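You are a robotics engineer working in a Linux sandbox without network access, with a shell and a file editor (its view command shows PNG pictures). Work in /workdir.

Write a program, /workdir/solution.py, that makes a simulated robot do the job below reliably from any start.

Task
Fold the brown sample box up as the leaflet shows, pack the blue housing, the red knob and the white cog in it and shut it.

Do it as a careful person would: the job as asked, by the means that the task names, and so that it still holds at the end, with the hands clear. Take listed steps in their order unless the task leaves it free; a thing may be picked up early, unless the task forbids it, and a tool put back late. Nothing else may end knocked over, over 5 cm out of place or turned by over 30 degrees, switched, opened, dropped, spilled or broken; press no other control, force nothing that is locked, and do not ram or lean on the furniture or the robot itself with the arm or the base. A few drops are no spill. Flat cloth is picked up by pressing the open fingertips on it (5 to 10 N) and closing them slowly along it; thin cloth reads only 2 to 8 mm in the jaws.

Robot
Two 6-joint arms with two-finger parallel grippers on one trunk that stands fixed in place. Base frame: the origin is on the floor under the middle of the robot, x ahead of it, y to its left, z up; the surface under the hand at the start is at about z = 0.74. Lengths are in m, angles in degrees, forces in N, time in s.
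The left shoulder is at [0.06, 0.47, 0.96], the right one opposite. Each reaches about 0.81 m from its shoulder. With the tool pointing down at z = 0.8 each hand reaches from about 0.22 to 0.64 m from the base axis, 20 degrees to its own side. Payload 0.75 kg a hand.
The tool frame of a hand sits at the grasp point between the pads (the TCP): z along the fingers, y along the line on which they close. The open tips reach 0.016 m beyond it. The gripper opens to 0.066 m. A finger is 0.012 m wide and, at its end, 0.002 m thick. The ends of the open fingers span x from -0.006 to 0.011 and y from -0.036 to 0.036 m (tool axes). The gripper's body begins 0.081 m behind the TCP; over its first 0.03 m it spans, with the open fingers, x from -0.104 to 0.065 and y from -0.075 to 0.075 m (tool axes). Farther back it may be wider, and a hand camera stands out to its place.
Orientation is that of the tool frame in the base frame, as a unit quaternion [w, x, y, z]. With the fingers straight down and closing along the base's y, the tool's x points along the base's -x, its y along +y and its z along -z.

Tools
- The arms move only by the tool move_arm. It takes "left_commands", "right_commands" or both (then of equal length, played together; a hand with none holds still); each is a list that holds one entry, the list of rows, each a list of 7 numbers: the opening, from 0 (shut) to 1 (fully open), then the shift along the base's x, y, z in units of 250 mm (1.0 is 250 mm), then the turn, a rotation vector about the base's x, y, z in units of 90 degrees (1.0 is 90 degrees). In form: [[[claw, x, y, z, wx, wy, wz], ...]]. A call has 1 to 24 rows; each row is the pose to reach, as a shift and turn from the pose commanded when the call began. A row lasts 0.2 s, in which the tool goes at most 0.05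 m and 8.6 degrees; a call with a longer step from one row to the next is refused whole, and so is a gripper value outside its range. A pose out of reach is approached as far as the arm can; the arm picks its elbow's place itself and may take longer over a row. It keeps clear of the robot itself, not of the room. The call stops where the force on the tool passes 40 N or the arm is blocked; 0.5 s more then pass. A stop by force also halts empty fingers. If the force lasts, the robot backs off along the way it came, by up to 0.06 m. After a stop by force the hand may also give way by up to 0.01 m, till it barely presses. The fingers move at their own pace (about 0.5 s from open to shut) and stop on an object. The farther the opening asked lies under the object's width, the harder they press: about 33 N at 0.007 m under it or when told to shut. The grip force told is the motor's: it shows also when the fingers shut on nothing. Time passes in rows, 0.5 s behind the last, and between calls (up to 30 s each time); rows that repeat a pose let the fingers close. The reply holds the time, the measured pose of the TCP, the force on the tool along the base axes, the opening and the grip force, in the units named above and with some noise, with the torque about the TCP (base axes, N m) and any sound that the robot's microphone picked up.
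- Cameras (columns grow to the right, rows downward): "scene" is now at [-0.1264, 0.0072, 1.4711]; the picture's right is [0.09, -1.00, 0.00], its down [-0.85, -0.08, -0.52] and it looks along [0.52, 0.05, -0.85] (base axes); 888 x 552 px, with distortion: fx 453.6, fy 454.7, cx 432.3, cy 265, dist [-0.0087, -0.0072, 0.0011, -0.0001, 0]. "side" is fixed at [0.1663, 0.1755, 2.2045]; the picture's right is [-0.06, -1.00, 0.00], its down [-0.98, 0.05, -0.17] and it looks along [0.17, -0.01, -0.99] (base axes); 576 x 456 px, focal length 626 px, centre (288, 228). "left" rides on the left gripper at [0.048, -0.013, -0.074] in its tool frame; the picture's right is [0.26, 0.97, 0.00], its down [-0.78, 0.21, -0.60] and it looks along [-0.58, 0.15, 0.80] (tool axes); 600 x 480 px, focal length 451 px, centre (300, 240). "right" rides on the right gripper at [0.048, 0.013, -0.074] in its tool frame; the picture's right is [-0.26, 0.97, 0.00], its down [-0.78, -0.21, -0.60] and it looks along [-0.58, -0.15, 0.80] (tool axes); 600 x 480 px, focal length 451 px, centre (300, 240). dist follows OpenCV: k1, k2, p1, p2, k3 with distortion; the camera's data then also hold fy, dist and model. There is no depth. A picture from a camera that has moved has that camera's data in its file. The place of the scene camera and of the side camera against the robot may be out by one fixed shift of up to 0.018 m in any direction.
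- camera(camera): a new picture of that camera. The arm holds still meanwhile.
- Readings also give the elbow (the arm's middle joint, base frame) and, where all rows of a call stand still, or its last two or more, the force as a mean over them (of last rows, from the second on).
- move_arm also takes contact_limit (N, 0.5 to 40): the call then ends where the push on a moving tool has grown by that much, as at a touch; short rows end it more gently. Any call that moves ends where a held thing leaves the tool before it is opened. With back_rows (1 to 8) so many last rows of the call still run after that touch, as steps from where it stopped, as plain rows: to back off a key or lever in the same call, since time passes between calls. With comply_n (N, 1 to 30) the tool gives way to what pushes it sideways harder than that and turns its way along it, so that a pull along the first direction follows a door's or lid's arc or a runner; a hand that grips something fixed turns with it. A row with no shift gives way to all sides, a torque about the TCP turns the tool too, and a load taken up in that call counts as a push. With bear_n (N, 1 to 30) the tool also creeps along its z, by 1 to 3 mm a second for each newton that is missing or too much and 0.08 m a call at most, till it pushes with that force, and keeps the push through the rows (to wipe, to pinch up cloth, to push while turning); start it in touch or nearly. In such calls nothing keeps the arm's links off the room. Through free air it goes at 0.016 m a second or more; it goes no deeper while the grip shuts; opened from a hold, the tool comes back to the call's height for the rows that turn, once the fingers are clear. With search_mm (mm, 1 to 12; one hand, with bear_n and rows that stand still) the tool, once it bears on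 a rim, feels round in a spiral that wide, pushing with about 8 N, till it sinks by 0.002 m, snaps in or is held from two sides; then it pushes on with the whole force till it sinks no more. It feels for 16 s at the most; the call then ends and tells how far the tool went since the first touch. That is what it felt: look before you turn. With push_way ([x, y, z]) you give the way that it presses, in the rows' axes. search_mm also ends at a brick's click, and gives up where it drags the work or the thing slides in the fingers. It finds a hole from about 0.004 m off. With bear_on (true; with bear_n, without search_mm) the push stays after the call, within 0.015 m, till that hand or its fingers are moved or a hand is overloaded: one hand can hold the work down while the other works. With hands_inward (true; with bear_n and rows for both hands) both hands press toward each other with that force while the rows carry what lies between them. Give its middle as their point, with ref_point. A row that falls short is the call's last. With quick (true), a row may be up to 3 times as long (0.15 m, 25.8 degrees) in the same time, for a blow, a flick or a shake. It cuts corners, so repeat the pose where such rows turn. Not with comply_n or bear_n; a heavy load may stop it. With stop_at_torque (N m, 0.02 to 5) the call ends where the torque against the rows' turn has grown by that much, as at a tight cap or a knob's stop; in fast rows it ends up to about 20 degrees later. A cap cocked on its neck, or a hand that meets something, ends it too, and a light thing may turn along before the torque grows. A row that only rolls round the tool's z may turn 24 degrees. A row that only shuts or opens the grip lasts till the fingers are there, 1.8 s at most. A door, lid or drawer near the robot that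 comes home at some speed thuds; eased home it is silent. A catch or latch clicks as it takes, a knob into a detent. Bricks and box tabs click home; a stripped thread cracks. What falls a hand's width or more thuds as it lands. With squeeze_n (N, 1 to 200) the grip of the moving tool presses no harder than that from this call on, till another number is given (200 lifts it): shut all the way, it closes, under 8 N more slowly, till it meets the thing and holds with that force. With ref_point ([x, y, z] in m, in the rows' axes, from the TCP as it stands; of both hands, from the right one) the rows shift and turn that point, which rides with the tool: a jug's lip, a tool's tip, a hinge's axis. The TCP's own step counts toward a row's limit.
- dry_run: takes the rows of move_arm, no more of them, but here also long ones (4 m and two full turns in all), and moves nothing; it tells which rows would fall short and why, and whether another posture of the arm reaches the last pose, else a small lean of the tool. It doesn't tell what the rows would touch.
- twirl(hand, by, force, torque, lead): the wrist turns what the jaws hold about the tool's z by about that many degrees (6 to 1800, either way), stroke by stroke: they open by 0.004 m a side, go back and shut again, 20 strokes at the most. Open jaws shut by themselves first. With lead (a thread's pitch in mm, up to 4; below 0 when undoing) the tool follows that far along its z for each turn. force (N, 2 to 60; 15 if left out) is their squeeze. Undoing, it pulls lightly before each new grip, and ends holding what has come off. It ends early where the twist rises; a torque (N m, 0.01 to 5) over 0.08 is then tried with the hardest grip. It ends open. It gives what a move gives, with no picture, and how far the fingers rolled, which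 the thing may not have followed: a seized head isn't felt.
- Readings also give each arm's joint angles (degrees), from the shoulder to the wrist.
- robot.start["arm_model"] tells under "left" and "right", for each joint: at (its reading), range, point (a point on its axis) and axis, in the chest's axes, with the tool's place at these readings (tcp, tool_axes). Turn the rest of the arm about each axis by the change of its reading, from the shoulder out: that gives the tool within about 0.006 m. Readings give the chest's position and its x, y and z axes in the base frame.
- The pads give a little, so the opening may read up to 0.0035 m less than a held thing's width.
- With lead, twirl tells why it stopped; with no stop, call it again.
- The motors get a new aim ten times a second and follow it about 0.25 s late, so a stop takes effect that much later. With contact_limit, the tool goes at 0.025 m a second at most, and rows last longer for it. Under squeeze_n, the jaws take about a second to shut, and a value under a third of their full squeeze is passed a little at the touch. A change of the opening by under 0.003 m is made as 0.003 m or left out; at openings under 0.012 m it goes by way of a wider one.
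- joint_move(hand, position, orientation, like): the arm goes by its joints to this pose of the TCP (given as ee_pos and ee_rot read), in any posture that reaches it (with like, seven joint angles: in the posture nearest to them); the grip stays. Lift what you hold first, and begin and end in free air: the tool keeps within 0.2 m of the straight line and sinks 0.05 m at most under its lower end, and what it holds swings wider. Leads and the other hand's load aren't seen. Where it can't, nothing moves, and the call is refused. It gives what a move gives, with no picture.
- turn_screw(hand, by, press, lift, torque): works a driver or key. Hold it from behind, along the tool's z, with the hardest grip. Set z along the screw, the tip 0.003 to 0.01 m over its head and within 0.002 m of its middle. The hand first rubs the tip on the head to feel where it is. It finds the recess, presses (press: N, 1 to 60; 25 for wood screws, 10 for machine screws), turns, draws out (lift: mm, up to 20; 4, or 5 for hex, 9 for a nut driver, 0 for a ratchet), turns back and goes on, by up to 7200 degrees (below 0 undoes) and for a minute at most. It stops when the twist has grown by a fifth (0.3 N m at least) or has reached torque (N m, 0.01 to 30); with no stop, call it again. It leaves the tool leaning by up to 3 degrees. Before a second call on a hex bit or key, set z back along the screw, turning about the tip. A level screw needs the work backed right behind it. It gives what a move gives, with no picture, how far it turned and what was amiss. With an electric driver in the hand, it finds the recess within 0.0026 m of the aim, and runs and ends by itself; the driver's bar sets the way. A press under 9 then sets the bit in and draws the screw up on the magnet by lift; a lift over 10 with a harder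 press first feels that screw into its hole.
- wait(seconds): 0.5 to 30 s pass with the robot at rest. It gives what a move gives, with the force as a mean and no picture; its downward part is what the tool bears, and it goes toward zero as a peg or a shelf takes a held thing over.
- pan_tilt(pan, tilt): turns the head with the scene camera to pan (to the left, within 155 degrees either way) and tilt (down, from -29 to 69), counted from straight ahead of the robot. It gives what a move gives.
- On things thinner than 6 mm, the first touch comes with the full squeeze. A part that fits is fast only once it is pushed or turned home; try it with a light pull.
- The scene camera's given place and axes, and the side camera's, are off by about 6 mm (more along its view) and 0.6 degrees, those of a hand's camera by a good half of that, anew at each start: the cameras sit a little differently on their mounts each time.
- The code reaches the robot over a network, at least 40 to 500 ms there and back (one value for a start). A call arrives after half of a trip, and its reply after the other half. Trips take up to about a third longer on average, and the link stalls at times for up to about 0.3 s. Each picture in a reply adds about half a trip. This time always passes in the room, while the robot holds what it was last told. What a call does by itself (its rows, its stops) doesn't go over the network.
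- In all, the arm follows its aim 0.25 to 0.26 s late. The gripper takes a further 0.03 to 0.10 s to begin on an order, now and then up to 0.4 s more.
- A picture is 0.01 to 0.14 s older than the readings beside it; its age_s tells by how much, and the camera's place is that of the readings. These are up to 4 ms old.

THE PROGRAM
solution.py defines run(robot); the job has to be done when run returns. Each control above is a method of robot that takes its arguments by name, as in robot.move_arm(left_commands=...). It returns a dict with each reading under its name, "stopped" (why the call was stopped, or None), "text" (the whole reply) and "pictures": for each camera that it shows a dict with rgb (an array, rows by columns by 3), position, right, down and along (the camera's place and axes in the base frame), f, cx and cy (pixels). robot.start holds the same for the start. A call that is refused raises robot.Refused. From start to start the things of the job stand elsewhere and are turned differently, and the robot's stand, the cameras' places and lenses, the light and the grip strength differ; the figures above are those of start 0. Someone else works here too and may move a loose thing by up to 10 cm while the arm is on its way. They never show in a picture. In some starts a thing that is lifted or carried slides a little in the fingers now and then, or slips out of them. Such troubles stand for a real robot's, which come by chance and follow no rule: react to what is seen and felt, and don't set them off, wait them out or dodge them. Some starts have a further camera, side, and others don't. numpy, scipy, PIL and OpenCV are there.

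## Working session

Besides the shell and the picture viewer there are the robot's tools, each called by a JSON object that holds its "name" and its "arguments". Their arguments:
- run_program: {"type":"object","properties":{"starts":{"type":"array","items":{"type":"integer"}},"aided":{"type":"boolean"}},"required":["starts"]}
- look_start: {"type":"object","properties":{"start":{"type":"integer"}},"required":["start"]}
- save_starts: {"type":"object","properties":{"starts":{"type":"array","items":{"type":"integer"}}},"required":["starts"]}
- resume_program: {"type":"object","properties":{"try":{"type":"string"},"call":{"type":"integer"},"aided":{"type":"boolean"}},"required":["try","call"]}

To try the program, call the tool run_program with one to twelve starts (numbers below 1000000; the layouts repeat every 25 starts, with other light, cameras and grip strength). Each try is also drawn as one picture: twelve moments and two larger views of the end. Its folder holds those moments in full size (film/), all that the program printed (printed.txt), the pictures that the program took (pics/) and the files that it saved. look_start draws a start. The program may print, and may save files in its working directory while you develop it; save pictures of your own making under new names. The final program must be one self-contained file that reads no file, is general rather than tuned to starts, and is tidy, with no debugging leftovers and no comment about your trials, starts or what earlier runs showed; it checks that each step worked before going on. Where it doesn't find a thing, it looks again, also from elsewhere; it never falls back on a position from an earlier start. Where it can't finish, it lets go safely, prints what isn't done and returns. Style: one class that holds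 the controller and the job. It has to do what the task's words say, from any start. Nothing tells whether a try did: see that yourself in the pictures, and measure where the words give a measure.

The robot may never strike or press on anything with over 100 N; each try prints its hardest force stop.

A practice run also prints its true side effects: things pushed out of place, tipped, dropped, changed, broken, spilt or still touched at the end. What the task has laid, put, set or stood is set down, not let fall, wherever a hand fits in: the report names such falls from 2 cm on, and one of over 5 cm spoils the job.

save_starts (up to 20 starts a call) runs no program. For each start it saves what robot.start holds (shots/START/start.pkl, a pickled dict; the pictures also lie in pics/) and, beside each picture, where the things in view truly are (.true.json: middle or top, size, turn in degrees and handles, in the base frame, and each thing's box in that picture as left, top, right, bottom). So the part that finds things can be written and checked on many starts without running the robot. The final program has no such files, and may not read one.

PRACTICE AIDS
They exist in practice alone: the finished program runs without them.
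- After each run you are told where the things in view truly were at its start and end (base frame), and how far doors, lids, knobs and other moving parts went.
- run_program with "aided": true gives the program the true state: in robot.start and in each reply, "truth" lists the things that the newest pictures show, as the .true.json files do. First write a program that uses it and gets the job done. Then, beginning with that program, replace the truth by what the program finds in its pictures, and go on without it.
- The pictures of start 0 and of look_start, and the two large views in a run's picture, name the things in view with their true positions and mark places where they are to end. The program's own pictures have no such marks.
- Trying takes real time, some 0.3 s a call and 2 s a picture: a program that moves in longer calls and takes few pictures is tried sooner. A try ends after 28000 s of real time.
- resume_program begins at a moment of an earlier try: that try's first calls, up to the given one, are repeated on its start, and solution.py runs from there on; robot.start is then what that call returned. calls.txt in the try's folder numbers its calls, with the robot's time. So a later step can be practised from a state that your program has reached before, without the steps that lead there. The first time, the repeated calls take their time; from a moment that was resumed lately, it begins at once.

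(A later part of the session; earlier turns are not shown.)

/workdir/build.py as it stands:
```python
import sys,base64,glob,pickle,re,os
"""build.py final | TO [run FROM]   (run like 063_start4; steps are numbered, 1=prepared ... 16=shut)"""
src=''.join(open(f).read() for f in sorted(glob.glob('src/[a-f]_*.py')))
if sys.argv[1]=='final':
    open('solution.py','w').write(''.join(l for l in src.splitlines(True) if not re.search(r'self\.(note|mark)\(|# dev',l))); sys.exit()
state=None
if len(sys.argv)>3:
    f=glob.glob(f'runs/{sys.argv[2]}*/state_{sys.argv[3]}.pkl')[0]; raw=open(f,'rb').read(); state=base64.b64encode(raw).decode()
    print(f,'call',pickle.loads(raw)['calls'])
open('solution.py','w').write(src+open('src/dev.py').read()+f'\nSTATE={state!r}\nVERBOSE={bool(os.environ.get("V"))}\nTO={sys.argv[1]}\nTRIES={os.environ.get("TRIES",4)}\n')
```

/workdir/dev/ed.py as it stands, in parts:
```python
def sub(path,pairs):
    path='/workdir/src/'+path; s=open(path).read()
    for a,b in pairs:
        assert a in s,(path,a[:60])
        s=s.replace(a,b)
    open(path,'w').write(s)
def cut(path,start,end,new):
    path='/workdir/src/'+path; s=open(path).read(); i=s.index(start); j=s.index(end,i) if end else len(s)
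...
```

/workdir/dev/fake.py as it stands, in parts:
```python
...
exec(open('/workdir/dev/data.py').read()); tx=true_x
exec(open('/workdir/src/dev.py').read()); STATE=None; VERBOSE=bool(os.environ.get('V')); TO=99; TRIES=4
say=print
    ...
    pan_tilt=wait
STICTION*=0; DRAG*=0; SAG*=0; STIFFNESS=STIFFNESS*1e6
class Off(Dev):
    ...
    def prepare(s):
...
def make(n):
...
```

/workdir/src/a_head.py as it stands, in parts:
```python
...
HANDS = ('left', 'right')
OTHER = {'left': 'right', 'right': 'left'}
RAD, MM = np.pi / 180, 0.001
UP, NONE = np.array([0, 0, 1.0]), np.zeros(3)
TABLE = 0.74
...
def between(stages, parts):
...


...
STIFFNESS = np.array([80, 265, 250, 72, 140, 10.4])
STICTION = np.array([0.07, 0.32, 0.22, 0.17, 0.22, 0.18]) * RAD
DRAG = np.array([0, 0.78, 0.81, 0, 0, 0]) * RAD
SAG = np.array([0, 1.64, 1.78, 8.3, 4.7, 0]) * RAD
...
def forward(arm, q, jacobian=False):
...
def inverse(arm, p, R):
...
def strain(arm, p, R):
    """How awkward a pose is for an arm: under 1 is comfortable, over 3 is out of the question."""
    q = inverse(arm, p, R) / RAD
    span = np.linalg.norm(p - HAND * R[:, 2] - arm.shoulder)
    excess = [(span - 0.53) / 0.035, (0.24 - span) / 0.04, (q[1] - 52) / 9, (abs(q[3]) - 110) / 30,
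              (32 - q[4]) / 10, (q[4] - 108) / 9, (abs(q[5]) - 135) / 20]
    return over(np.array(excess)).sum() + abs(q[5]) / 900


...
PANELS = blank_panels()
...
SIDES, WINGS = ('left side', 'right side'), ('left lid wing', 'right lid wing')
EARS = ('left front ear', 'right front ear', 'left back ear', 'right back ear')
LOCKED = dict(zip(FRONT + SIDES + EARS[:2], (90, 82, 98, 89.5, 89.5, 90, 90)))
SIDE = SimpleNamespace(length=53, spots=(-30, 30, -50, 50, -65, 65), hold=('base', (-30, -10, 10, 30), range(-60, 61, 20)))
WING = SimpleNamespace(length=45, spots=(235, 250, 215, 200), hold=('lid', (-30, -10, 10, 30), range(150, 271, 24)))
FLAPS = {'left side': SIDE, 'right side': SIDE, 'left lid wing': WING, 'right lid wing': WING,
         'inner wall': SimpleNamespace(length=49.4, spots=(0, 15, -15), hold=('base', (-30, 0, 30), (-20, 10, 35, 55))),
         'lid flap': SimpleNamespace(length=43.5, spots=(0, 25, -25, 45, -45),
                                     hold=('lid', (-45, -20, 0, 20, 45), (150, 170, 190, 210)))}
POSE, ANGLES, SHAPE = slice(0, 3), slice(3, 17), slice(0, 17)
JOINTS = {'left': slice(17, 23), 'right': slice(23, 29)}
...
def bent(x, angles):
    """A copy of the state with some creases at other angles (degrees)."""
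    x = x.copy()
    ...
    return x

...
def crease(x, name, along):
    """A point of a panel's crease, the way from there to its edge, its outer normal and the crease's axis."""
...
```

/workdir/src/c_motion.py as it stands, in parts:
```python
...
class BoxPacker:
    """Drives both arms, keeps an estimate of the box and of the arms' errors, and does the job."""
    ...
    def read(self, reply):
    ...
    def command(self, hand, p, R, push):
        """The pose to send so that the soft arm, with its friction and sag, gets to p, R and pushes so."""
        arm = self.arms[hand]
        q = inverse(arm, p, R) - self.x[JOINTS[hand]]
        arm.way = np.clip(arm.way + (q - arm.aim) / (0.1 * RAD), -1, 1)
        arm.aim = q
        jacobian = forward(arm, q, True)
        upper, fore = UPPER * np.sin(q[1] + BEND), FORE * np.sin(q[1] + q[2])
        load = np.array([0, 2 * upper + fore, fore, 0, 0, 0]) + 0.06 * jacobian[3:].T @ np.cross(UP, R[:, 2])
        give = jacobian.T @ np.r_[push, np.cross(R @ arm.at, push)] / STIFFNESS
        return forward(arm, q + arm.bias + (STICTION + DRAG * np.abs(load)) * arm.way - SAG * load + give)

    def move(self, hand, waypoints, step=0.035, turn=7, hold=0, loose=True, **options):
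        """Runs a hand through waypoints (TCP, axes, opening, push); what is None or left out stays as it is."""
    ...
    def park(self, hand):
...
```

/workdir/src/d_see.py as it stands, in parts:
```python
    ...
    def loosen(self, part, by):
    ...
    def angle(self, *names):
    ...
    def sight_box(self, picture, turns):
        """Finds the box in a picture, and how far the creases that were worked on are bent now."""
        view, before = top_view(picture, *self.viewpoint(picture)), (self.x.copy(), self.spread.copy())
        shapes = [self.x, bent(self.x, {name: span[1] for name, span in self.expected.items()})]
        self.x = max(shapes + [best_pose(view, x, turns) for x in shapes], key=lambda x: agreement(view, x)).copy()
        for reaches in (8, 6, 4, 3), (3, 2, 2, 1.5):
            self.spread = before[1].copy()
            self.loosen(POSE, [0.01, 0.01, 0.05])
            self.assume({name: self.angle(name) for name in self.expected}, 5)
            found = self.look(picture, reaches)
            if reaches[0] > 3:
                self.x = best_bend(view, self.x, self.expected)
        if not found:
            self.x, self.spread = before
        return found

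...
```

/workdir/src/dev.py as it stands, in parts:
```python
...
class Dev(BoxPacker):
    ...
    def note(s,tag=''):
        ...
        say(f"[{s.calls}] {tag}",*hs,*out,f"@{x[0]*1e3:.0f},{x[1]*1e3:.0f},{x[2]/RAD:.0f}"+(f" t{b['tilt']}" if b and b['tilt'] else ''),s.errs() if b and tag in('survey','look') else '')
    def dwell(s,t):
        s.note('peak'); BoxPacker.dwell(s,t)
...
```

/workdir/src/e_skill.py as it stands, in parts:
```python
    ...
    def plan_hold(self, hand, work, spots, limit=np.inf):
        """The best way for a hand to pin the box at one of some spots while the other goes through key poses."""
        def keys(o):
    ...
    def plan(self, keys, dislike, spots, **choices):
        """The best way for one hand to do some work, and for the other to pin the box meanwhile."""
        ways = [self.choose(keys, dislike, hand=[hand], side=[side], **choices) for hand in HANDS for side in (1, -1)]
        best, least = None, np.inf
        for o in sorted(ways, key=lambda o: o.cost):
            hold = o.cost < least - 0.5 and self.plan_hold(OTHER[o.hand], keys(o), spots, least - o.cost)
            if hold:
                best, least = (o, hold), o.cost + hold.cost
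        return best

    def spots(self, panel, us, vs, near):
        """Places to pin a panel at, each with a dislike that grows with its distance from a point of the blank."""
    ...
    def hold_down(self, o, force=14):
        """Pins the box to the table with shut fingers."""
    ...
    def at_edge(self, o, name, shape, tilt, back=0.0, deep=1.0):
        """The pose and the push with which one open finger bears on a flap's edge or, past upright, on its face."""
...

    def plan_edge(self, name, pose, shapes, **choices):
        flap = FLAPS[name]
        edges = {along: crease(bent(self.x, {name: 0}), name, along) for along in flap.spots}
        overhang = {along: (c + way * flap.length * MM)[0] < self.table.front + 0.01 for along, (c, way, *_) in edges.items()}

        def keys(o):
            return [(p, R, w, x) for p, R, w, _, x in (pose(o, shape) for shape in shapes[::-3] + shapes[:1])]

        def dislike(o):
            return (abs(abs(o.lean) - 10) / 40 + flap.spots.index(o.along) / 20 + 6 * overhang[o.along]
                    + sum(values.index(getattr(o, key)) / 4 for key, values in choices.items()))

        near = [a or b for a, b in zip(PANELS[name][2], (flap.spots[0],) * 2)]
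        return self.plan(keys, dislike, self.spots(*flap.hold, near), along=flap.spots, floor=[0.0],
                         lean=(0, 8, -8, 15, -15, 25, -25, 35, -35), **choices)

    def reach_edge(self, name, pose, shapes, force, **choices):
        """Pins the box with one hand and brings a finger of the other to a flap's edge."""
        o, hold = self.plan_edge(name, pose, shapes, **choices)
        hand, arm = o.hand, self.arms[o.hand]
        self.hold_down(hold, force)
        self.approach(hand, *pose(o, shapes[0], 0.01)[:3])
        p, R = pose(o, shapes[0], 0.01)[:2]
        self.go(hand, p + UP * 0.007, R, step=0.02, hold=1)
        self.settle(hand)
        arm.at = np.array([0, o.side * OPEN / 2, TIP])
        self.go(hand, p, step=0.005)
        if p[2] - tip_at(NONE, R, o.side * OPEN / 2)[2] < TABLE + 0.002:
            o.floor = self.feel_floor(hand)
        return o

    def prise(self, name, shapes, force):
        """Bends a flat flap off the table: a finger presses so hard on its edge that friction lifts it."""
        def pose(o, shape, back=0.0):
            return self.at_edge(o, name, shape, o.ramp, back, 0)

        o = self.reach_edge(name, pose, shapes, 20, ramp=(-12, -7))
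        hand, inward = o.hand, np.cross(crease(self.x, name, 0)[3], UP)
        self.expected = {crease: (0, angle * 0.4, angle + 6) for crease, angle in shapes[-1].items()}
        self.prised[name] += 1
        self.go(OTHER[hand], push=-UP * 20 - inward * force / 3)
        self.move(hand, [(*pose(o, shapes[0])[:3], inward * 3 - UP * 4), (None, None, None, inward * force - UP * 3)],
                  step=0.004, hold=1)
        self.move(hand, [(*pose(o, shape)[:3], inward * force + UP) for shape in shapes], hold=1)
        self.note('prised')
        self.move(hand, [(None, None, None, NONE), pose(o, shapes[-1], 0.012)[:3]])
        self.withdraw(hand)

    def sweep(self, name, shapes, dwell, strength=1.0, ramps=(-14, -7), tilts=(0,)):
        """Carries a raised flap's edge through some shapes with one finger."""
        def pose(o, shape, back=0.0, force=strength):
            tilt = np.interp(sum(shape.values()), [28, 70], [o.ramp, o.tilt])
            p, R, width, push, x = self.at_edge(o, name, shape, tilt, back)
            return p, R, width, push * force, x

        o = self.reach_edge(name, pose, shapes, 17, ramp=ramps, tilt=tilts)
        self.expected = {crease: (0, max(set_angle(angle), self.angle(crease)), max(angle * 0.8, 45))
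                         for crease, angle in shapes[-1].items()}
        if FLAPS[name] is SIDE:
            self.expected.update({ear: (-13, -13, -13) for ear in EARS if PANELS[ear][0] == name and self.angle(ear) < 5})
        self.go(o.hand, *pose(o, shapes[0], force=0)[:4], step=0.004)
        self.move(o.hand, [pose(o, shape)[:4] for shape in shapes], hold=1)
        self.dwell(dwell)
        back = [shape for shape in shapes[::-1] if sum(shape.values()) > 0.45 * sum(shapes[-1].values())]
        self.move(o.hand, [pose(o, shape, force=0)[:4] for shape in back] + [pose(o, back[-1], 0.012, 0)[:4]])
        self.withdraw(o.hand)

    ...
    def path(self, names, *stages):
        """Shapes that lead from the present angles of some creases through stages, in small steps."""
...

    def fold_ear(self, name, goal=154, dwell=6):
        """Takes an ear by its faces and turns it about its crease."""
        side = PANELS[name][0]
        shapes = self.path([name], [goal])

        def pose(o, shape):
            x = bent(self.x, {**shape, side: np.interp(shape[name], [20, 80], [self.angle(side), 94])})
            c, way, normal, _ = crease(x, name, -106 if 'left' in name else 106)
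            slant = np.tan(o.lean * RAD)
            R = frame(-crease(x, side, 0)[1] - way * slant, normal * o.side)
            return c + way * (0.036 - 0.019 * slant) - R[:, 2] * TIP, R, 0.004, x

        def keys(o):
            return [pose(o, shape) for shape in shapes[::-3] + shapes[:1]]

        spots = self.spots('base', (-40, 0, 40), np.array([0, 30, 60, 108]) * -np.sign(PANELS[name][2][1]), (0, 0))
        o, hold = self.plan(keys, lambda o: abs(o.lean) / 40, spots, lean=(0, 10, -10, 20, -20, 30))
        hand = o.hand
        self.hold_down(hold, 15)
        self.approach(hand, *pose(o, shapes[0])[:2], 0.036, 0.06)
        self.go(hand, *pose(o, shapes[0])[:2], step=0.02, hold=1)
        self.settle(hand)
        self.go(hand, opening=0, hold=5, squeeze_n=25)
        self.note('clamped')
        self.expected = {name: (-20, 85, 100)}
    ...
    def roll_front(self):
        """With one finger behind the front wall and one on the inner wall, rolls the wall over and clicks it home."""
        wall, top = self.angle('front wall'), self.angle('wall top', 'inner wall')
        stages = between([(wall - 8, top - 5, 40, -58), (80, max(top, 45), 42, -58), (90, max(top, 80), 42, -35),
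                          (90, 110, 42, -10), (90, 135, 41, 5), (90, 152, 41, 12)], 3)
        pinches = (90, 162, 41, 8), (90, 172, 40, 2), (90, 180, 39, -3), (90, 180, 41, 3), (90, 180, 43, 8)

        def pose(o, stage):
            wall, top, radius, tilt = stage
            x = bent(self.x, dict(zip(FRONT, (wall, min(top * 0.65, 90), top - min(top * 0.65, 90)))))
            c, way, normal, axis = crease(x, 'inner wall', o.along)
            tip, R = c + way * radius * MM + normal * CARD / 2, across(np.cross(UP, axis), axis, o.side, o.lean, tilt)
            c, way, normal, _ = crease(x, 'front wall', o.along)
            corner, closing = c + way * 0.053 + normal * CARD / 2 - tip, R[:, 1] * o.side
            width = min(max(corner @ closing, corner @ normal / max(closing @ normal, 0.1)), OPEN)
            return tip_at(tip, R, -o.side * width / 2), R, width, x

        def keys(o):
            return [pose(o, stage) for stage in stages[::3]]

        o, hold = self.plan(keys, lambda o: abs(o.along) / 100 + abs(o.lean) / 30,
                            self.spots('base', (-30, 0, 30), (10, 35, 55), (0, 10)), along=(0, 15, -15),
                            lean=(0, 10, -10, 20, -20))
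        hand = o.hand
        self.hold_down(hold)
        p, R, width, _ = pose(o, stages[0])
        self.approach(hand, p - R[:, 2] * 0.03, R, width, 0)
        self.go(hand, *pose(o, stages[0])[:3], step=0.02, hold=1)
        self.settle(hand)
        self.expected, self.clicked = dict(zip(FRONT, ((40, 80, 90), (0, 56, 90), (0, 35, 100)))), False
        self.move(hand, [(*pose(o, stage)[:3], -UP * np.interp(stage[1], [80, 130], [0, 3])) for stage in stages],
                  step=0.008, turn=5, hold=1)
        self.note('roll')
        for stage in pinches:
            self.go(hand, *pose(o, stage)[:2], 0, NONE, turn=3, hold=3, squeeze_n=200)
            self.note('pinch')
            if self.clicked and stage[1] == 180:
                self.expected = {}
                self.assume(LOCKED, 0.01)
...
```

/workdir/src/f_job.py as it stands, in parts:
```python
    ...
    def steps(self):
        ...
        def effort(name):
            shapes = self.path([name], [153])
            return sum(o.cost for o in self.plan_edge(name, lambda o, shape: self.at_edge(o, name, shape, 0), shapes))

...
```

```bash
cd /workdir; cp -r src src_v4; cat > /tmp/e1.py <<'E'
exec(open('/workdir/dev/ed.py').read())
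sub('a_head.py',[
("""SIDE = SimpleNamespace(length=53, spots=(-30, 30, -50, 50, -65, 65), hold=('base', (-30, -10, 10, 30), range(-60, 61, 20)))
WING = SimpleNamespace(length=45, spots=(235, 250, 215, 200), hold=('lid', (-30, -10, 10, 30), range(150, 271, 24)))
""","""SIDE = SimpleNamespace(length=53, spots=(0, -20, 20, -40, 40, -60, 60), held='base', behind=(65, 85, 105, 125, 145))
WING = SimpleNamespace(length=45, spots=(230, 245, 215, 200), held='lid', behind=(65, 85, 105, 125, 145))
"""),
("""         'inner wall': SimpleNamespace(length=49.4, spots=(0, 15, -15), hold=('base', (-30, 0, 30), (-20, 10, 35, 55))),
         'lid flap': SimpleNamespace(length=43.5, spots=(0, 25, -25, 45, -45),
                                     hold=('lid', (-45, -20, 0, 20, 45), (150, 170, 190, 210)))}
""","""         'inner wall': SimpleNamespace(length=49.4, spots=(0, 15, -15), held='base', behind=(125, 150, 175, 195)),
         'lid flap': SimpleNamespace(length=43.5, spots=(0, 25, -25, 45, -45), held='lid', behind=(80, 100, 120, 140))}
"""),
("(abs(q[5]) - 135) / 20]","(abs(q[5]) - 135) / 20, (abs(q[5]) - 158) / 4]"),
])
sub('c_motion.py',[
("""        give = jacobian.T @ np.r_[push, np.cross(R @ arm.at, push)] / STIFFNESS
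""","""        give = jacobian.T @ np.r_[push, np.cross(R @ arm.at, push)] / STIFFNESS
        give /= max(np.linalg.norm(jacobian[:3] @ give) / MOST_GIVE, 1)
""")])
sub('a_head.py',[("STICTION =","MOST_GIVE = 0.068\nSTICTION =")])
sub('d_see.py',[("self.loosen(POSE, [0.01, 0.01, 0.05])","self.loosen(POSE, [0.1, 0.1, 0.2])")])
sub('e_skill.py',[
("hold = o.cost < least - 0.5 and self.plan_hold(OTHER[o.hand], keys(o), spots, least - o.cost)","hold = o.cost < least - 0.3 and self.plan_hold(OTHER[o.hand], keys(o), spots(o), least - o.cost)"),
("""        near = [a or b for a, b in zip(PANELS[name][2], (flap.spots[0],) * 2)]
        return self.plan(keys, dislike, self.spots(*flap.hold, near), along=flap.spots, floor=[0.0],
""","""        def spots(o):
            point, axis = map(np.array, PANELS[name][2:])
            return [(flap.held, *(point + np.abs(axis) * (o.along + aside) + axis[::-1] * [1, -1] * behind),
                     behind / 200 + (aside / 16) ** 2) for behind in flap.behind for aside in (0, 12, -12, 24, -24)]

        return self.plan(keys, dislike, spots, along=flap.spots, floor=[0.0],
"""),
("o, hold = self.plan(keys, lambda o: abs(o.lean) / 40, spots, lean=(0, 10, -10, 20, -20, 30))","o, hold = self.plan(keys, lambda o: abs(o.lean) / 40, lambda o: spots, lean=(0, 10, -10, 20, -20, 30))"),
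("goal=154, dwell=6","goal=148, dwell=6"),
("-106 if 'left' in name else 106","-110 if 'left' in name else 110"),
("(0.036 - 0.019 * slant)","(0.042 - 0.017 * slant)"),
("[self.angle(side), 94]","[self.angle(side), 92]"),
("""                            self.spots('base', (-30, 0, 30), (10, 35, 55), (0, 10)), along""","""                            lambda o: self.spots('base', (-30, 0, 30), (10, 35, 55), (0, 10)), along"""),
("""        stages = between([(wall - 8, top - 5, 40, -58), (80, max(top, 45), 42, -58), (90, max(top, 80), 42, -35),
                          (90, 110, 42, -10), (90, 135, 41, 5), (90, 152, 41, 12)], 3)
""","""        stages = between([(wall - 8, top - 5, 40, -58), (62, max(top, 40), 42, -58), (68, max(top, 70), 42, -52),
                          (70, max(top, 92), 42, -38), (80, 100, 42, -26), (90, 110, 42, -10), (90, 135, 41, 5),
                          (90, 152, 41, 12)], 2)
"""),
("np.interp(stage[1], [80, 130], [0, 3])","np.interp(stage[1], [100, 130], [0, 3])"),
])
sub('dev.py',[("    def dwell(s,t):","""    def move(s,hand,waypoints,**k):
        if sys._getframe(1).f_code.co_name not in TRACE or len(waypoints)<4: return BoxPacker.move(s,hand,waypoints,**k)
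        n=len(waypoints); st=max(1,n//8)
        for i in range(0,n,st): BoxPacker.move(s,hand,waypoints[i:i+st],**k); s.note(f'.{i}')
    def dwell(s,t):""")])
E
cat dev/ed.py; python3 /tmp/e1.py; sed -i 's/\\nTO={sys.argv\[1\]}/\\nTRACE={os.environ.get("TRACE","").split()}\\nTO={sys.argv[1]}/' build.py; sed -i "s/TO=99; TRIES=4/TO=99; TRIES=4; TRACE=[]/" dev/fake.py; tail -1 build.py; python3 - <<'E'
exec(open('/workdir/dev/data.py').read())
for n in FLAPS:
    point,axis=map(np.array,PANELS[n][2:]); print(n,point+axis[::-1]*[1,-1]*100)
E
V=1 python3 dev/fake.py 4 2 | cut -c1-170
```

```text
def sub(path,pairs):
    path='/workdir/src/'+path; s=open(path).read()
    for a,b in pairs:
        assert a in s,(path,a[:60])
        s=s.replace(a,b)
    open(path,'w').write(s)
def cut(path,start,end,new):
    path='/workdir/src/'+path; s=open(path).read(); i=s.index(start); j=s.index(end,i) if end else len(s)
    open(path,'w').write(s[:i]+new+s[j:])
open('solution.py','w').write(src+open('src/dev.py').read()+f'\nSTATE={state!r}\nVERBOSE={bool(os.environ.get("V"))}\nTRACE={os.environ.get("TRACE","").split()}\nTO={sys.argv[1]}\nTRIES={os.environ.get("TRIES",4)}\n')
left side [8.5 0. ]
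right side [-8.5  0. ]
left lid wing [13  0]
right lid wing [-13   0]
inner wall [  0.  -41.6]
lid flap [  0.  187.5]
START 4 [ 0.44 -0.02] -2 front 0.24 right -0.57 leaf [ 0.67 -0.05]
    effort left side=1 alon=40 lean=-15 cost=0.474 | right turn=40 lean=45 roll=0 base u=53.5 v=28 cost=2.61
    effort right side=1 alon=-60 lean=-35 cost=1.83 | left turn=-20 lean=35 roll=0 base u=-53.5 v=-60 cost=1.27
    reach_edge left side=-1 alon=0 lean=-8 ramp=-12 cost=0.0761 | right turn=20 lean=25 roll=45 base u=33.5 v=0 cost=0.85
    reach_edge left side=1 alon=40 lean=-15 ramp=-7 tilt=0 cost=0.846 | right turn=40 lean=45 roll=0 base u=53.5 v=28 cost=2.62
== fold the left side
    transfer right turn=0 spin=0 lean=0 cost=2.28e-18
    moved knob [ 0.52 -0.27] [ 0.42 -0.42]
    transfer right turn=0 spin=0 lean=-10 cost=0.25
    moved cog [ 0.3  -0.22] [ 0.3  -0.42]
    slide_box right alon=0 side=1 lean=0 shar=1 cost=0.0567
    reach_edge right side=-1 alon=-60 lean=-25 ramp=-7 cost=1.01 | left turn=-20 lean=45 roll=0 base u=-33.5 v=-60 cost=3.27
    reach_edge right side=1 alon=-60 lean=-25 ramp=-7 tilt=0 cost=1 | left turn=-20 lean=45 roll=0 base u=-33.5 v=-48 cost=3.51
== fold the right side
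    slide_box right alon=0 side=1 lean=0 shar=1 cost=0.0358
    w right side=-1 lean=10 cost=1.63 | left turn=-40 lean=35 roll=0 base u=40 v=108 cost=1.41
== fold the left front ear
    w right side=-1 lean=-10 cost=0.851 | left turn=-40 lean=45 roll=0 base u=0 v=0 cost=0.54
== fold the right front ear
    w left side=1 lean=10 cost=1.63 | right turn=40 lean=35 roll=0 base u=40 v=-108 cost=1.41
== fold the left back ear
    w left side=1 lean=-10 cost=0.851 | right turn=40 lean=35 roll=0 base u=0 v=-30 cost=0.663
== fold the right back ear
    reach_edge right side=-1 alon=0 lean=8 ramp=-12 cost=0.0802 | left turn=-20 lean=25 roll=0 base u=0 v=-16.6 cost=0.844
    reach_edge right side=-1 alon=0 lean=8 ramp=-45 tilt=-45 cost=0.0923 | left turn=20 lean=15 roll=0 base u=0 v=53.4 cost=1.21
    fold_front right side=-1 alon=0 lean=0 cost=0.0653 | left turn=-40 lean=35 roll=-45 base u=0 v=55 cost=0.85
== lock the front wall
    slide_box right alon=0 side=1 lean=0 shar=1 cost=0.039
    reach_edge right side=1 alon=215 lean=15 ramp=-12 cost=0.322 | left turn=-60 lean=25 roll=0 lid u=18 v=215 cost=0.936
    reach_edge right side=1 alon=200 lean=25 ramp=-7 tilt=0 cost=1.1 | left turn=-60 lean=45 roll=0 lid u=58 v=200 cost=1.37
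== fold the left lid wing
    reach_edge left side=1 alon=245 lean=25 ramp=-7 cost=0.769 | right turn=20 lean=35 roll=0 lid u=-38 v=245 cost=1.13
    reach_edge left side=-1 alon=245 lean=25 ramp=-7 tilt=0 cost=0.793 | right turn=40 lean=45 roll=0 lid u=-58 v=233 cost=1.94
== fold the right lid wing
    reach_edge left side=1 alon=0 lean=-8 ramp=-12 cost=0.077 | right turn=0 lean=25 roll=0 lid u=0 v=168 cost=0.636
    reach_edge left side=1 alon=0 lean=-8 ramp=-14 tilt=-15 cost=0.0788 | right turn=20 lean=25 roll=-45 lid u=0 v=168 cost=0.902
== fold the lid flap
    slide_box right alon=0 side=1 lean=0 shar=1 cost=0.039
    swing_lid left turn=0 roll=-45 cost=1.04
    grip_front right alon=-55 side=-1 heig=0.032 lean=-40 cost=1.36
    raise_lid left alon=0 side=1 lean=0 cost=0.0511
== raise the back wall
    transfer left turn=0 spin=0 lean=20 cost=0.945
== pack the housing
    transfer right turn=0 spin=20 lean=0 cost=0.446
== pack the knob
    transfer right turn=0 spin=0 lean=-10 cost=0.268
== pack the cog
    swing_lid left turn=0 roll=0 cost=0.144
    grip_front right alon=-55 side=-1 heig=0.032 lean=-40 cost=1.66
    tuck_flap right side=1 cost=0.0575
    tuck_flap left lean=55 roll=-90 cost=0.0536
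== shut the lid
The box is folded, packed and shut.
   slides 4 rows 654.6 cpu 72
START 2 [0.38 0.04] 155 front 0.24 right -0.58 leaf [0.67 0.01]
    effort right side=-1 alon=60 lean=-15 cost=0.454 | left turn=-40 lean=45 roll=0 base u=53.5 v=48 cost=2.19
    effort left side=1 alon=0 lean=-8 cost=0.177 | right turn=40 lean=45 roll=45 base u=-53.5 v=12 cost=1.88
    reach_edge left side=1 alon=0 lean=-8 ramp=-7 cost=0.446 | right turn=0 lean=25 roll=45 base u=-53.5 v=0 cost=0.887
    reach_edge left side=1 alon=0 lean=-8 ramp=-7 tilt=0 cost=0.433 | right turn=40 lean=45 roll=45 base u=-53.5 v=12 cost=1.88
== fold the right side
    transfer right turn=0 spin=0 lean=0 cost=1.22e-18
    moved cog [ 0.48 -0.19] [ 0.42 -0.42]
    slide_box left alon=0 side=-1 lean=0 shar=1 cost=0.0628
    reach_edge left side=1 alon=-60 lean=25 ramp=-7 cost=1.05 | right turn=20 lean=45 roll=0 base u=33.5 v=-60 cost=3.33
    reach_edge left side=-1 alon=-60 lean=25 ramp=-7 tilt=0 cost=1.02 | right turn=20 lean=45 roll=0 base u=33.5 v=-48 cost=3.54
== fold the left side
    slide_box left alon=0 side=-1 lean=0 shar=1 cost=0.036
    w left side=1 lean=-10 cost=0.851 | right turn=40 lean=45 roll=0 base u=0 v=0 cost=0.54
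== fold the left front ear
    w left side=1 lean=10 cost=1.63 | right turn=40 lean=35 roll=0 base u=-40 v=108 cost=1.41
== fold the right front ear
    w right side=-1 lean=-10 cost=0.851 | left turn=-40 lean=35 roll=0 base u=0 v=-30 cost=0.663
== fold the left back ear
    w right side=-1 lean=10 cost=1.63 | left turn=-40 lean=35 roll=0 base u=-40 v=-108 cost=1.41
== fold the right back ear
    reach_edge left side=1 alon=0 lean=-8 ramp=-12 cost=0.0802 | right turn=20 lean=25 roll=0 base u=0 v=-16.6 cost=0.844
    reach_edge left side=1 alon=0 lean=-8 ramp=-45 tilt=-45 cost=0.0923 | right turn=-20 lean=15 roll=0 base u=0 v=53.4 cost=1.21
    fold_front left side=1 alon=0 lean=0 cost=0.0653 | right turn=40 lean=35 roll=45 base u=0 v=55 cost=0.85
== lock the front wall
    slide_box left alon=0 side=-1 lean=0 shar=1 cost=0.039
    reach_edge right side=-1 alon=245 lean=-25 ramp=-7 cost=0.769 | left turn=20 lean=35 roll=0 lid u=38 v=245 cost=1.13
    reach_edge right side=-1 alon=245 lean=-25 ramp=-7 tilt=0 cost=0.762 | left turn=20 lean=35 roll=45 lid u=58 v=245 cost=1.29
== fold the left lid wing
    reach_edge left side=-1 alon=215 lean=-15 ramp=-12 cost=0.322 | right turn=60 lean=25 roll=0 lid u=-18 v=215 cost=0.936
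    reach_edge left side=1 alon=215 lean=-25 ramp=-7 tilt=0 cost=1.43 | right turn=40 lean=45 roll=0 lid u=-58 v=215 cost=1.57
== fold the right lid wing
    reach_edge right side=-1 alon=0 lean=8 ramp=-12 cost=0.077 | left turn=0 lean=25 roll=0 lid u=0 v=168 cost=0.636
    reach_edge right side=-1 alon=0 lean=8 ramp=-14 tilt=-15 cost=0.0788 | left turn=-20 lean=25 roll=45 lid u=0 v=168 cost=0.902
== fold the lid flap
    slide_box left alon=0 side=-1 lean=0 shar=1 cost=0.039
    swing_lid right turn=0 roll=45 cost=1.04
    grip_front left alon=55 side=1 heig=0.032 lean=40 cost=1.36
    raise_lid right alon=0 side=-1 lean=0 cost=0.0511
== raise the back wall
    transfer left turn=0 spin=0 lean=10 cost=0.394
== pack the housing
    transfer right turn=0 spin=-40 lean=20 cost=0.903
== pack the knob
    transfer right turn=60 spin=-20 lean=30 cost=2.07
== pack the cog
    swing_lid right turn=0 roll=0 cost=0.144
    grip_front left alon=55 side=1 heig=0.032 lean=40 cost=1.66
    tuck_flap left side=-1 cost=0.0575
    tuck_flap right lean=55 roll=90 cost=0.0536
== shut the lid
The box is folded, packed and shut.
   slides 4 rows 650.4000000000001 cpu 67
```

```bash
cd /workdir; cat > dev/m1.py <<'E'
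import sys; sys.argv=sys.argv[:1]+sys.argv[1:]
A=sys.argv[1:]
src=open('/workdir/dev/fake.py').read().split("if __name__")[0]; exec(src)
j=make(4); j.prepare(); j.items={}; j.leaflet=(np.array([.62,0,TABLE]),np.array([-1.,0,0]),.22); j.table.front=.2
for h in HANDS: j.park(h)
say=lambda *a:None
def give(o,pose):
    arm=j.arms[o.hand]; p,R=pose[:2]; J=forward(arm,inverse(arm,p,R),True); f=np.cross(crease(j.x,name,0)[3],UP)*18
    return np.linalg.norm(J[:3]@(J[:3].T@f/STIFFNESS))*1e3
name=A[0]
for x in eval(A[1]):
  for y in eval(A[2]):
    for yaw in eval(A[3]):
      j.x[:17]=0; j.x[:3]=x,y,yaw*RAD
      sh=j.path([name],[153])
      po=lambda o,shape: j.at_edge(o,name,shape,np.interp(shape[name],[28,70],[-10,0]))
      o,h=j.plan_edge(name,po,sh)
      print(x,y,yaw,f'{o.cost:.1f}+{h.cost:.1f}',o.hand,o.along,o.lean,'|',h.u,h.v,h.turn,h.lean,'give %.0f'%give(o,po(o,sh[0])),flush=True)
E
(python3 dev/m1.py "right side" "(.32,.36,.40)" "(-.1,-.04,0,.05)" "(0,)" > /tmp/a.txt &  python3 dev/m1.py "left side" "(.40,.43,.46)" "(-.1,-.04,0,.05)" "(0,)" > /tmp/b.txt; wait); cat /tmp/a.txt /tmp/b.txt
```

```text
START 4 [ 0.44 -0.02] -2 front 0.24 right -0.57 leaf [ 0.67 -0.05]
0.32 -0.1 0 2.8+1.7 left 60 35 | -53.5 60.0 40 45 give 0
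0.32 -0.04 0 1.1+2.3 left 60 25 | -33.5 48.0 40 45 give 0
0.32 0 0 0.7+2.4 right -40 -25 | -33.5 -28.0 -40 45 give 0
0.32 0.05 0 1.2+1.7 right -40 -35 | -53.5 -40.0 -40 45 give 0
0.36 -0.1 0 0.4+1.7 right -20 -15 | -53.5 -20.0 20 35 give 0
0.36 -0.04 0 0.7+1.5 right -60 -25 | -33.5 -60.0 40 45 give 0
0.36 0 0 1.0+1.1 right -60 -35 | -53.5 -60.0 20 25 give 0
0.36 0.05 0 0.7+1.3 left 40 25 | -33.5 40.0 -40 45 give 0
0.4 -0.1 0 0.8+3.4 right -60 -25 | -53.5 -48.0 20 45 give 0
0.4 -0.04 0 1.5+1.2 right -60 -35 | -53.5 -60.0 20 35 give 0
0.4 0 0 3.1+1.1 right -60 -35 | -53.5 -60.0 20 25 give 0
0.4 0.05 0 1.3+1.3 left 60 35 | -53.5 60.0 -20 35 give 0
START 4 [ 0.44 -0.02] -2 front 0.24 right -0.57 leaf [ 0.67 -0.05]
0.4 -0.1 0 1.8+1.4 left 20 -25 | 53.5 20.0 60 45 give 0
0.4 -0.04 0 0.4+2.4 left 20 -15 | 53.5 8.0 60 45 give 0
0.4 0 0 0.2+3.1 left 0 -15 | 53.5 -12.0 60 45 give 0
0.4 0.05 0 0.3+2.7 right -40 15 | 53.5 -28.0 -60 45 give 0
0.43 -0.1 0 1.8+1.6 left 60 -25 | 53.5 60.0 40 45 give 0
0.43 -0.04 0 1.3+3.1 left 40 -15 | 53.5 28.0 40 45 give 0
0.43 0 0 1.1+2.8 right -20 15 | 53.5 -8.0 -40 45 give 0
0.43 0.05 0 1.1+2.9 left -20 -15 | 53.5 -32.0 40 45 give 0
0.46 -0.1 0 2.3+1.8 left 60 -25 | 53.5 48.0 40 45 give 0
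0.46 -0.04 0 0.9+4.1 left 60 -15 | 33.5 48.0 40 45 give 0
0.46 0 0 0.7+4.1 right -20 15 | 33.5 -8.0 -40 45 give 0
0.46 0.05 0 1.1+3.8 right -60 15 | 33.5 -48.0 -40 45 give 0
```

```bash
cd /workdir; cat > /tmp/e2.py <<'E'
exec(open('/workdir/dev/ed.py').read())
cut('a_head.py',"SIDE = Simple","POSE, ANGLES","""SIDE = SimpleNamespace(length=53, spots=(0, -20, 20, -40, 40, -60, 60), hold=('base', range(-50, 51, 20), range(-60, 61, 20)))
WING = SimpleNamespace(length=45, spots=(230, 245, 215, 200), hold=('lid', range(-50, 51, 20), range(150, 271, 20)))
FLAPS = {'left side': SIDE, 'right side': SIDE, 'left lid wing': WING, 'right lid wing': WING,
         'inner wall': SimpleNamespace(length=49.4, spots=(0, 15, -15), hold=('base', (-15, 0, 15), (-20, 10, 35, 55))),
         'lid flap': SimpleNamespace(length=43.5, spots=(0, 25, -25, 45, -45),
                                     hold=('lid', (-45, -25, 0, 25, 45), (150, 170, 190, 210)))}
""")
cut('e_skill.py',"        def spots(o):\n            point","        return self.plan(keys, dislike, spots, along","""        def spots(o):
            (panel, us, vs), (point, axis) = flap.hold, map(np.abs, PANELS[name][2:])
            return [(panel, u, v, np.linalg.norm((np.array([u, v]) - PANELS[name][2]) * axis[::-1]) / 200
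                     + ((axis @ [u, v] - o.along) * force / 550) ** 2) for u in us for v in vs]

""")
sub('e_skill.py',[("(panel, us, vs), (point, axis) = flap.hold, map(np.abs, PANELS[name][2:])","(panel, us, vs), axis = flap.hold, np.abs(PANELS[name][3])"),
("def plan_edge(self, name, pose, shapes, **choices):","def plan_edge(self, name, pose, shapes, force, **choices):"),
("def reach_edge(self, name, pose, shapes, force, **choices):","def reach_edge(self, name, pose, shapes, force, **choices):"),
("self.plan_edge(name, pose, shapes, **choices)","self.plan_edge(name, pose, shapes, force, **choices)"),
("self.hold_down(hold, force)","self.hold_down(hold, 20 if force > 10 else 17)"),
("self.reach_edge(name, pose, shapes, 20, ramp","self.reach_edge(name, pose, shapes, force, ramp"),
("self.reach_edge(name, pose, shapes, 17, ramp","self.reach_edge(name, pose, shapes, 7, ramp"),
])
sub('f_job.py',[("self.at_edge(o, name, shape, 0), shapes))","self.at_edge(o, name, shape, 0), shapes, 7))")])
E
python3 /tmp/e2.py; cat > dev/m1.py <<'E'
import sys
A=sys.argv[1:]
src=open('/workdir/dev/fake.py').read().split("if __name__")[0].replace("STICTION*=0; DRAG*=0; SAG*=0; STIFFNESS=STIFFNESS*1e6",""); exec(src)
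j=make(4); j.prepare(); j.items={}; j.leaflet=(np.array([.62,0,TABLE]),np.array([-1.,0,0]),.22); j.table.front=.2
for h in HANDS: j.park(h)
say=lambda *a:None
def give(o,pose):
    arm=j.arms[o.hand]; p,R=pose[:2]; J=forward(arm,inverse(arm,p,R),True); f=np.cross(crease(j.x,name,0)[3],UP)*18
    return np.linalg.norm(J[:3]@(J[:3].T@f/STIFFNESS))*1e3
name=A[0]
for x in eval(A[1]):
  for y in eval(A[2]):
    for yaw in eval(A[3]):
      j.x[:17]=0; j.x[:3]=x,y,yaw*RAD; out=[]
      for peak,force in (29,18),(153,7):
        sh=j.path([name],[peak])
        po=lambda o,shape: j.at_edge(o,name,shape,np.interp(shape[name],[28,70],[-10,0]))
        o,h=j.plan_edge(name,po,sh,force)
        out+=[f'{o.cost:.1f}+{h.cost:.1f}',o.hand[0],o.along,o.lean,'h',h.u,h.v,'g%.0f'%give(o,po(o,sh[0])) if peak<30 else '','|']
      print(x,y,yaw,*out,flush=True)
E
(python3 dev/m1.py "right side" "(.32,.36,.40)" "(-.1,-.04,.03)" "(0,)" > /tmp/a.txt;python3 dev/m1.py "right side" "(.36,)" "(-.05,)" "(-30,-15,15,30)" >> /tmp/a.txt )&  python3 dev/m1.py "left side" "(.40,.43,.46)" "(-.1,-.04,.03)" "(0,)" > /tmp/b.txt; python3 dev/m1.py "left side" "(.42,)" "(-.05,)" "(-30,-15,15,30)" >> /tmp/b.txt; wait; cat /tmp/a.txt /tmp/b.txt | grep -v START
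```

```text
0.32 -0.1 0 0.1+0.6 r 0 -8 h -30 0 g52 | 0.2+1.7 r 0 -8 h -10 60  |
0.32 -0.04 0 0.3+0.6 r -40 -15 h -30 -40 g55 | 0.4+1.4 r -40 -15 h -30 0  |
0.32 0.03 0 0.4+0.7 l 40 15 h -10 40 g57 | 0.5+1.4 l 40 15 h -30 0  |
0.36 -0.1 0 0.3+1.2 r -20 -15 h -30 -20 g51 | 0.4+1.4 r -20 -15 h -10 20  |
0.36 -0.04 0 0.7+0.8 r -60 -25 h -50 -60 g54 | 0.7+1.1 r -60 -25 h -30 -20  |
0.36 0.03 0 0.8+0.7 l 60 25 h -30 60 g55 | 0.8+1.2 l 60 25 h -30 40  |
0.4 -0.1 0 0.8+2.8 r -60 -25 h -50 -40 g46 | 0.8+1.8 r -60 -25 h -30 0  |
0.4 -0.04 0 1.5+1.2 r -60 -35 h -50 -40 g55 | 1.5+0.9 r -60 -35 h -30 -20  |
0.4 0.03 0 1.8+1.0 l 60 35 h -50 60 g57 | 1.8+0.9 l 60 35 h -30 20  |
0.36 -0.05 -30 0.1+0.7 r 0 -8 h 10 0 g70 | 0.1+1.6 r 0 -8 h -50 40  |
0.36 -0.05 -15 0.2+0.7 r -20 -15 h -30 -20 g65 | 0.2+1.5 r -20 -15 h -50 20  |
0.36 -0.05 15 0.7+0.7 l 60 25 h 10 60 g74 | 1.0+1.1 l 40 25 h -10 20  |
0.36 -0.05 30 0.4+0.9 l 40 15 h -50 40 g78 | 0.4+1.3 l 40 15 h -50 20  |
0.4 -0.1 0 0.3+0.9 l 20 -15 h 10 20 g79 | 1.2+1.6 l 60 -15 h 50 40  |
0.4 -0.04 0 0.1+0.9 l 0 -8 h 50 0 g70 | 0.4+1.7 l 20 -15 h 50 -20  |
0.4 0.03 0 0.1+0.9 r 0 8 h 50 0 g68 | 0.2+1.7 r -20 15 h 50 20  |
0.43 -0.1 0 0.4+0.9 l 40 -15 h 10 40 g75 | 1.1+1.7 r 0 8 h -30 60  |
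0.43 -0.04 0 0.1+0.9 l 0 -8 h 50 0 g72 | 1.1+1.5 r 0 15 h 30 40  |
0.43 0.03 0 0.1+0.9 r 0 8 h 50 0 g70 | 0.4+2.0 r -40 15 h -30 40  |
0.46 -0.1 0 0.5+0.9 l 60 -15 h 10 60 g72 | 0.7+2.1 r 0 8 h -10 60  |
0.46 -0.04 0 0.2+0.9 l 0 -15 h 10 0 g72 | 0.6+1.6 r 0 15 h -10 60  |
0.46 0.03 0 0.1+1.1 r -20 8 h 10 -20 g67 | 0.6+1.6 l 0 -15 h -10 -60  |
0.42 -0.05 -30 0.1+0.9 l 0 8 h 30 0 g39 | 1.9+1.1 l 60 -25 h -10 40  |
0.42 -0.05 -15 0.1+0.9 l 0 -8 h 30 0 g57 | 0.8+1.3 l 60 -15 h -10 20  |
0.42 -0.05 15 0.2+0.9 l 20 -15 h 50 20 g81 | 0.2+1.4 r 0 8 h 30 40  |
0.42 -0.05 30 0.1+1.1 r 0 -8 h 30 0 g28 | 0.2+1.6 r -20 -8 h 50 20  |
```

```bash
cd /workdir; cat > dev/m2.py <<'E'
import sys
A=sys.argv[1:]
src=open('/workdir/dev/fake.py').read().split("if __name__")[0]; exec(src)
j=make(4); j.prepare(); j.items={}; j.leaflet=(np.array([.62,0,TABLE]),np.array([-1.,0,0]),.22); j.table.front=.2
for h in HANDS: j.park(h)
say=lambda *a:None
class Got(Exception): pass
def plan(s,keys,*a,**k):
    o,h=BoxPacker.plan(s,keys,*a,**k); K=keys(o); raise Got(f"{o.cost:.1f}+{h.cost:.1f} {o.hand[0]} s{o.side} l{o.lean} q6 "+','.join('%.0f'%(inverse(s.arms[o.hand],*K[i][:2])[5]/RAD) for i in (-1,0)))
Off.plan=plan
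name=A[0]
for x in eval(A[1]):
  for y in eval(A[2]):
    out=[]
    for yaw in eval(A[3]):
      j.x[:17]=0; j.x[:3]=x,y,yaw*RAD; j.x=bent(j.x,{**dict.fromkeys(SIDES,85),**dict.fromkeys(EARS,-13)})
      try: j.fold_ear(name)
      except Got as e: out.append(f'{yaw}: {e}')
    print(name,x,y,' | '.join(out),flush=True)
E
python3 dev/m2.py "left front ear" "(.35,.365,.38,.395)" "(0,)" "(-6,0,6)" > /tmp/a.txt &  python3 dev/m2.py "right front ear" "(.35,.365,.38,.395)" "(0,)" "(-6,0,6)" > /tmp/b.txt; wait; cat /tmp/a.txt /tmp/b.txt | grep -v START
```

```text
left front ear 0.35 0 -6: 8.8+0.5 r s1 l-20 q6 0,-163 | 0: 12.0+1.5 r s-1 l20 q6 157,2 | 6: 3.1+1.4 r s-1 l10 q6 156,-3
left front ear 0.365 0 -6: 7.1+0.5 r s1 l-20 q6 -1,-166 | 0: 8.9+1.4 r s-1 l10 q6 167,1 | 6: 1.7+1.4 r s-1 l10 q6 153,-5
left front ear 0.38 0 -6: 10.8+0.5 r s1 l-20 q6 -3,-169 | 0: 4.8+1.4 r s-1 l10 q6 164,-0 | 6: 1.4+1.4 r s-1 l10 q6 151,-6
left front ear 0.395 0 -6: 13.0+1.4 r s-1 l20 q6 168,5 | 0: 2.8+1.4 r s-1 l10 q6 161,-1 | 6: 1.1+1.4 r s-1 l10 q6 148,-7
right front ear 0.35 0 -6: 0.3+0.6 r s-1 l0 q6 -58,115 | 0: 0.6+0.7 r s-1 l0 q6 -64,109 | 6: 1.0+0.7 r s-1 l0 q6 -69,103
right front ear 0.365 0 -6: 0.7+0.6 r s-1 l0 q6 -59,114 | 0: 1.2+0.6 r s-1 l0 q6 -65,108 | 6: 1.9+0.6 r s-1 l0 q6 -70,102
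right front ear 0.38 0 -6: 1.3+0.6 r s-1 l0 q6 -60,113 | 0: 2.1+0.6 r s-1 l0 q6 -66,107 | 6: 3.3+0.6 r s-1 l0 q6 -71,101
right front ear 0.395 0 -6: 2.4+0.5 r s-1 l0 q6 -61,112 | 0: 3.5+0.6 r s-1 l0 q6 -66,106 | 6: 5.7+0.6 r s-1 l0 q6 -72,100
```

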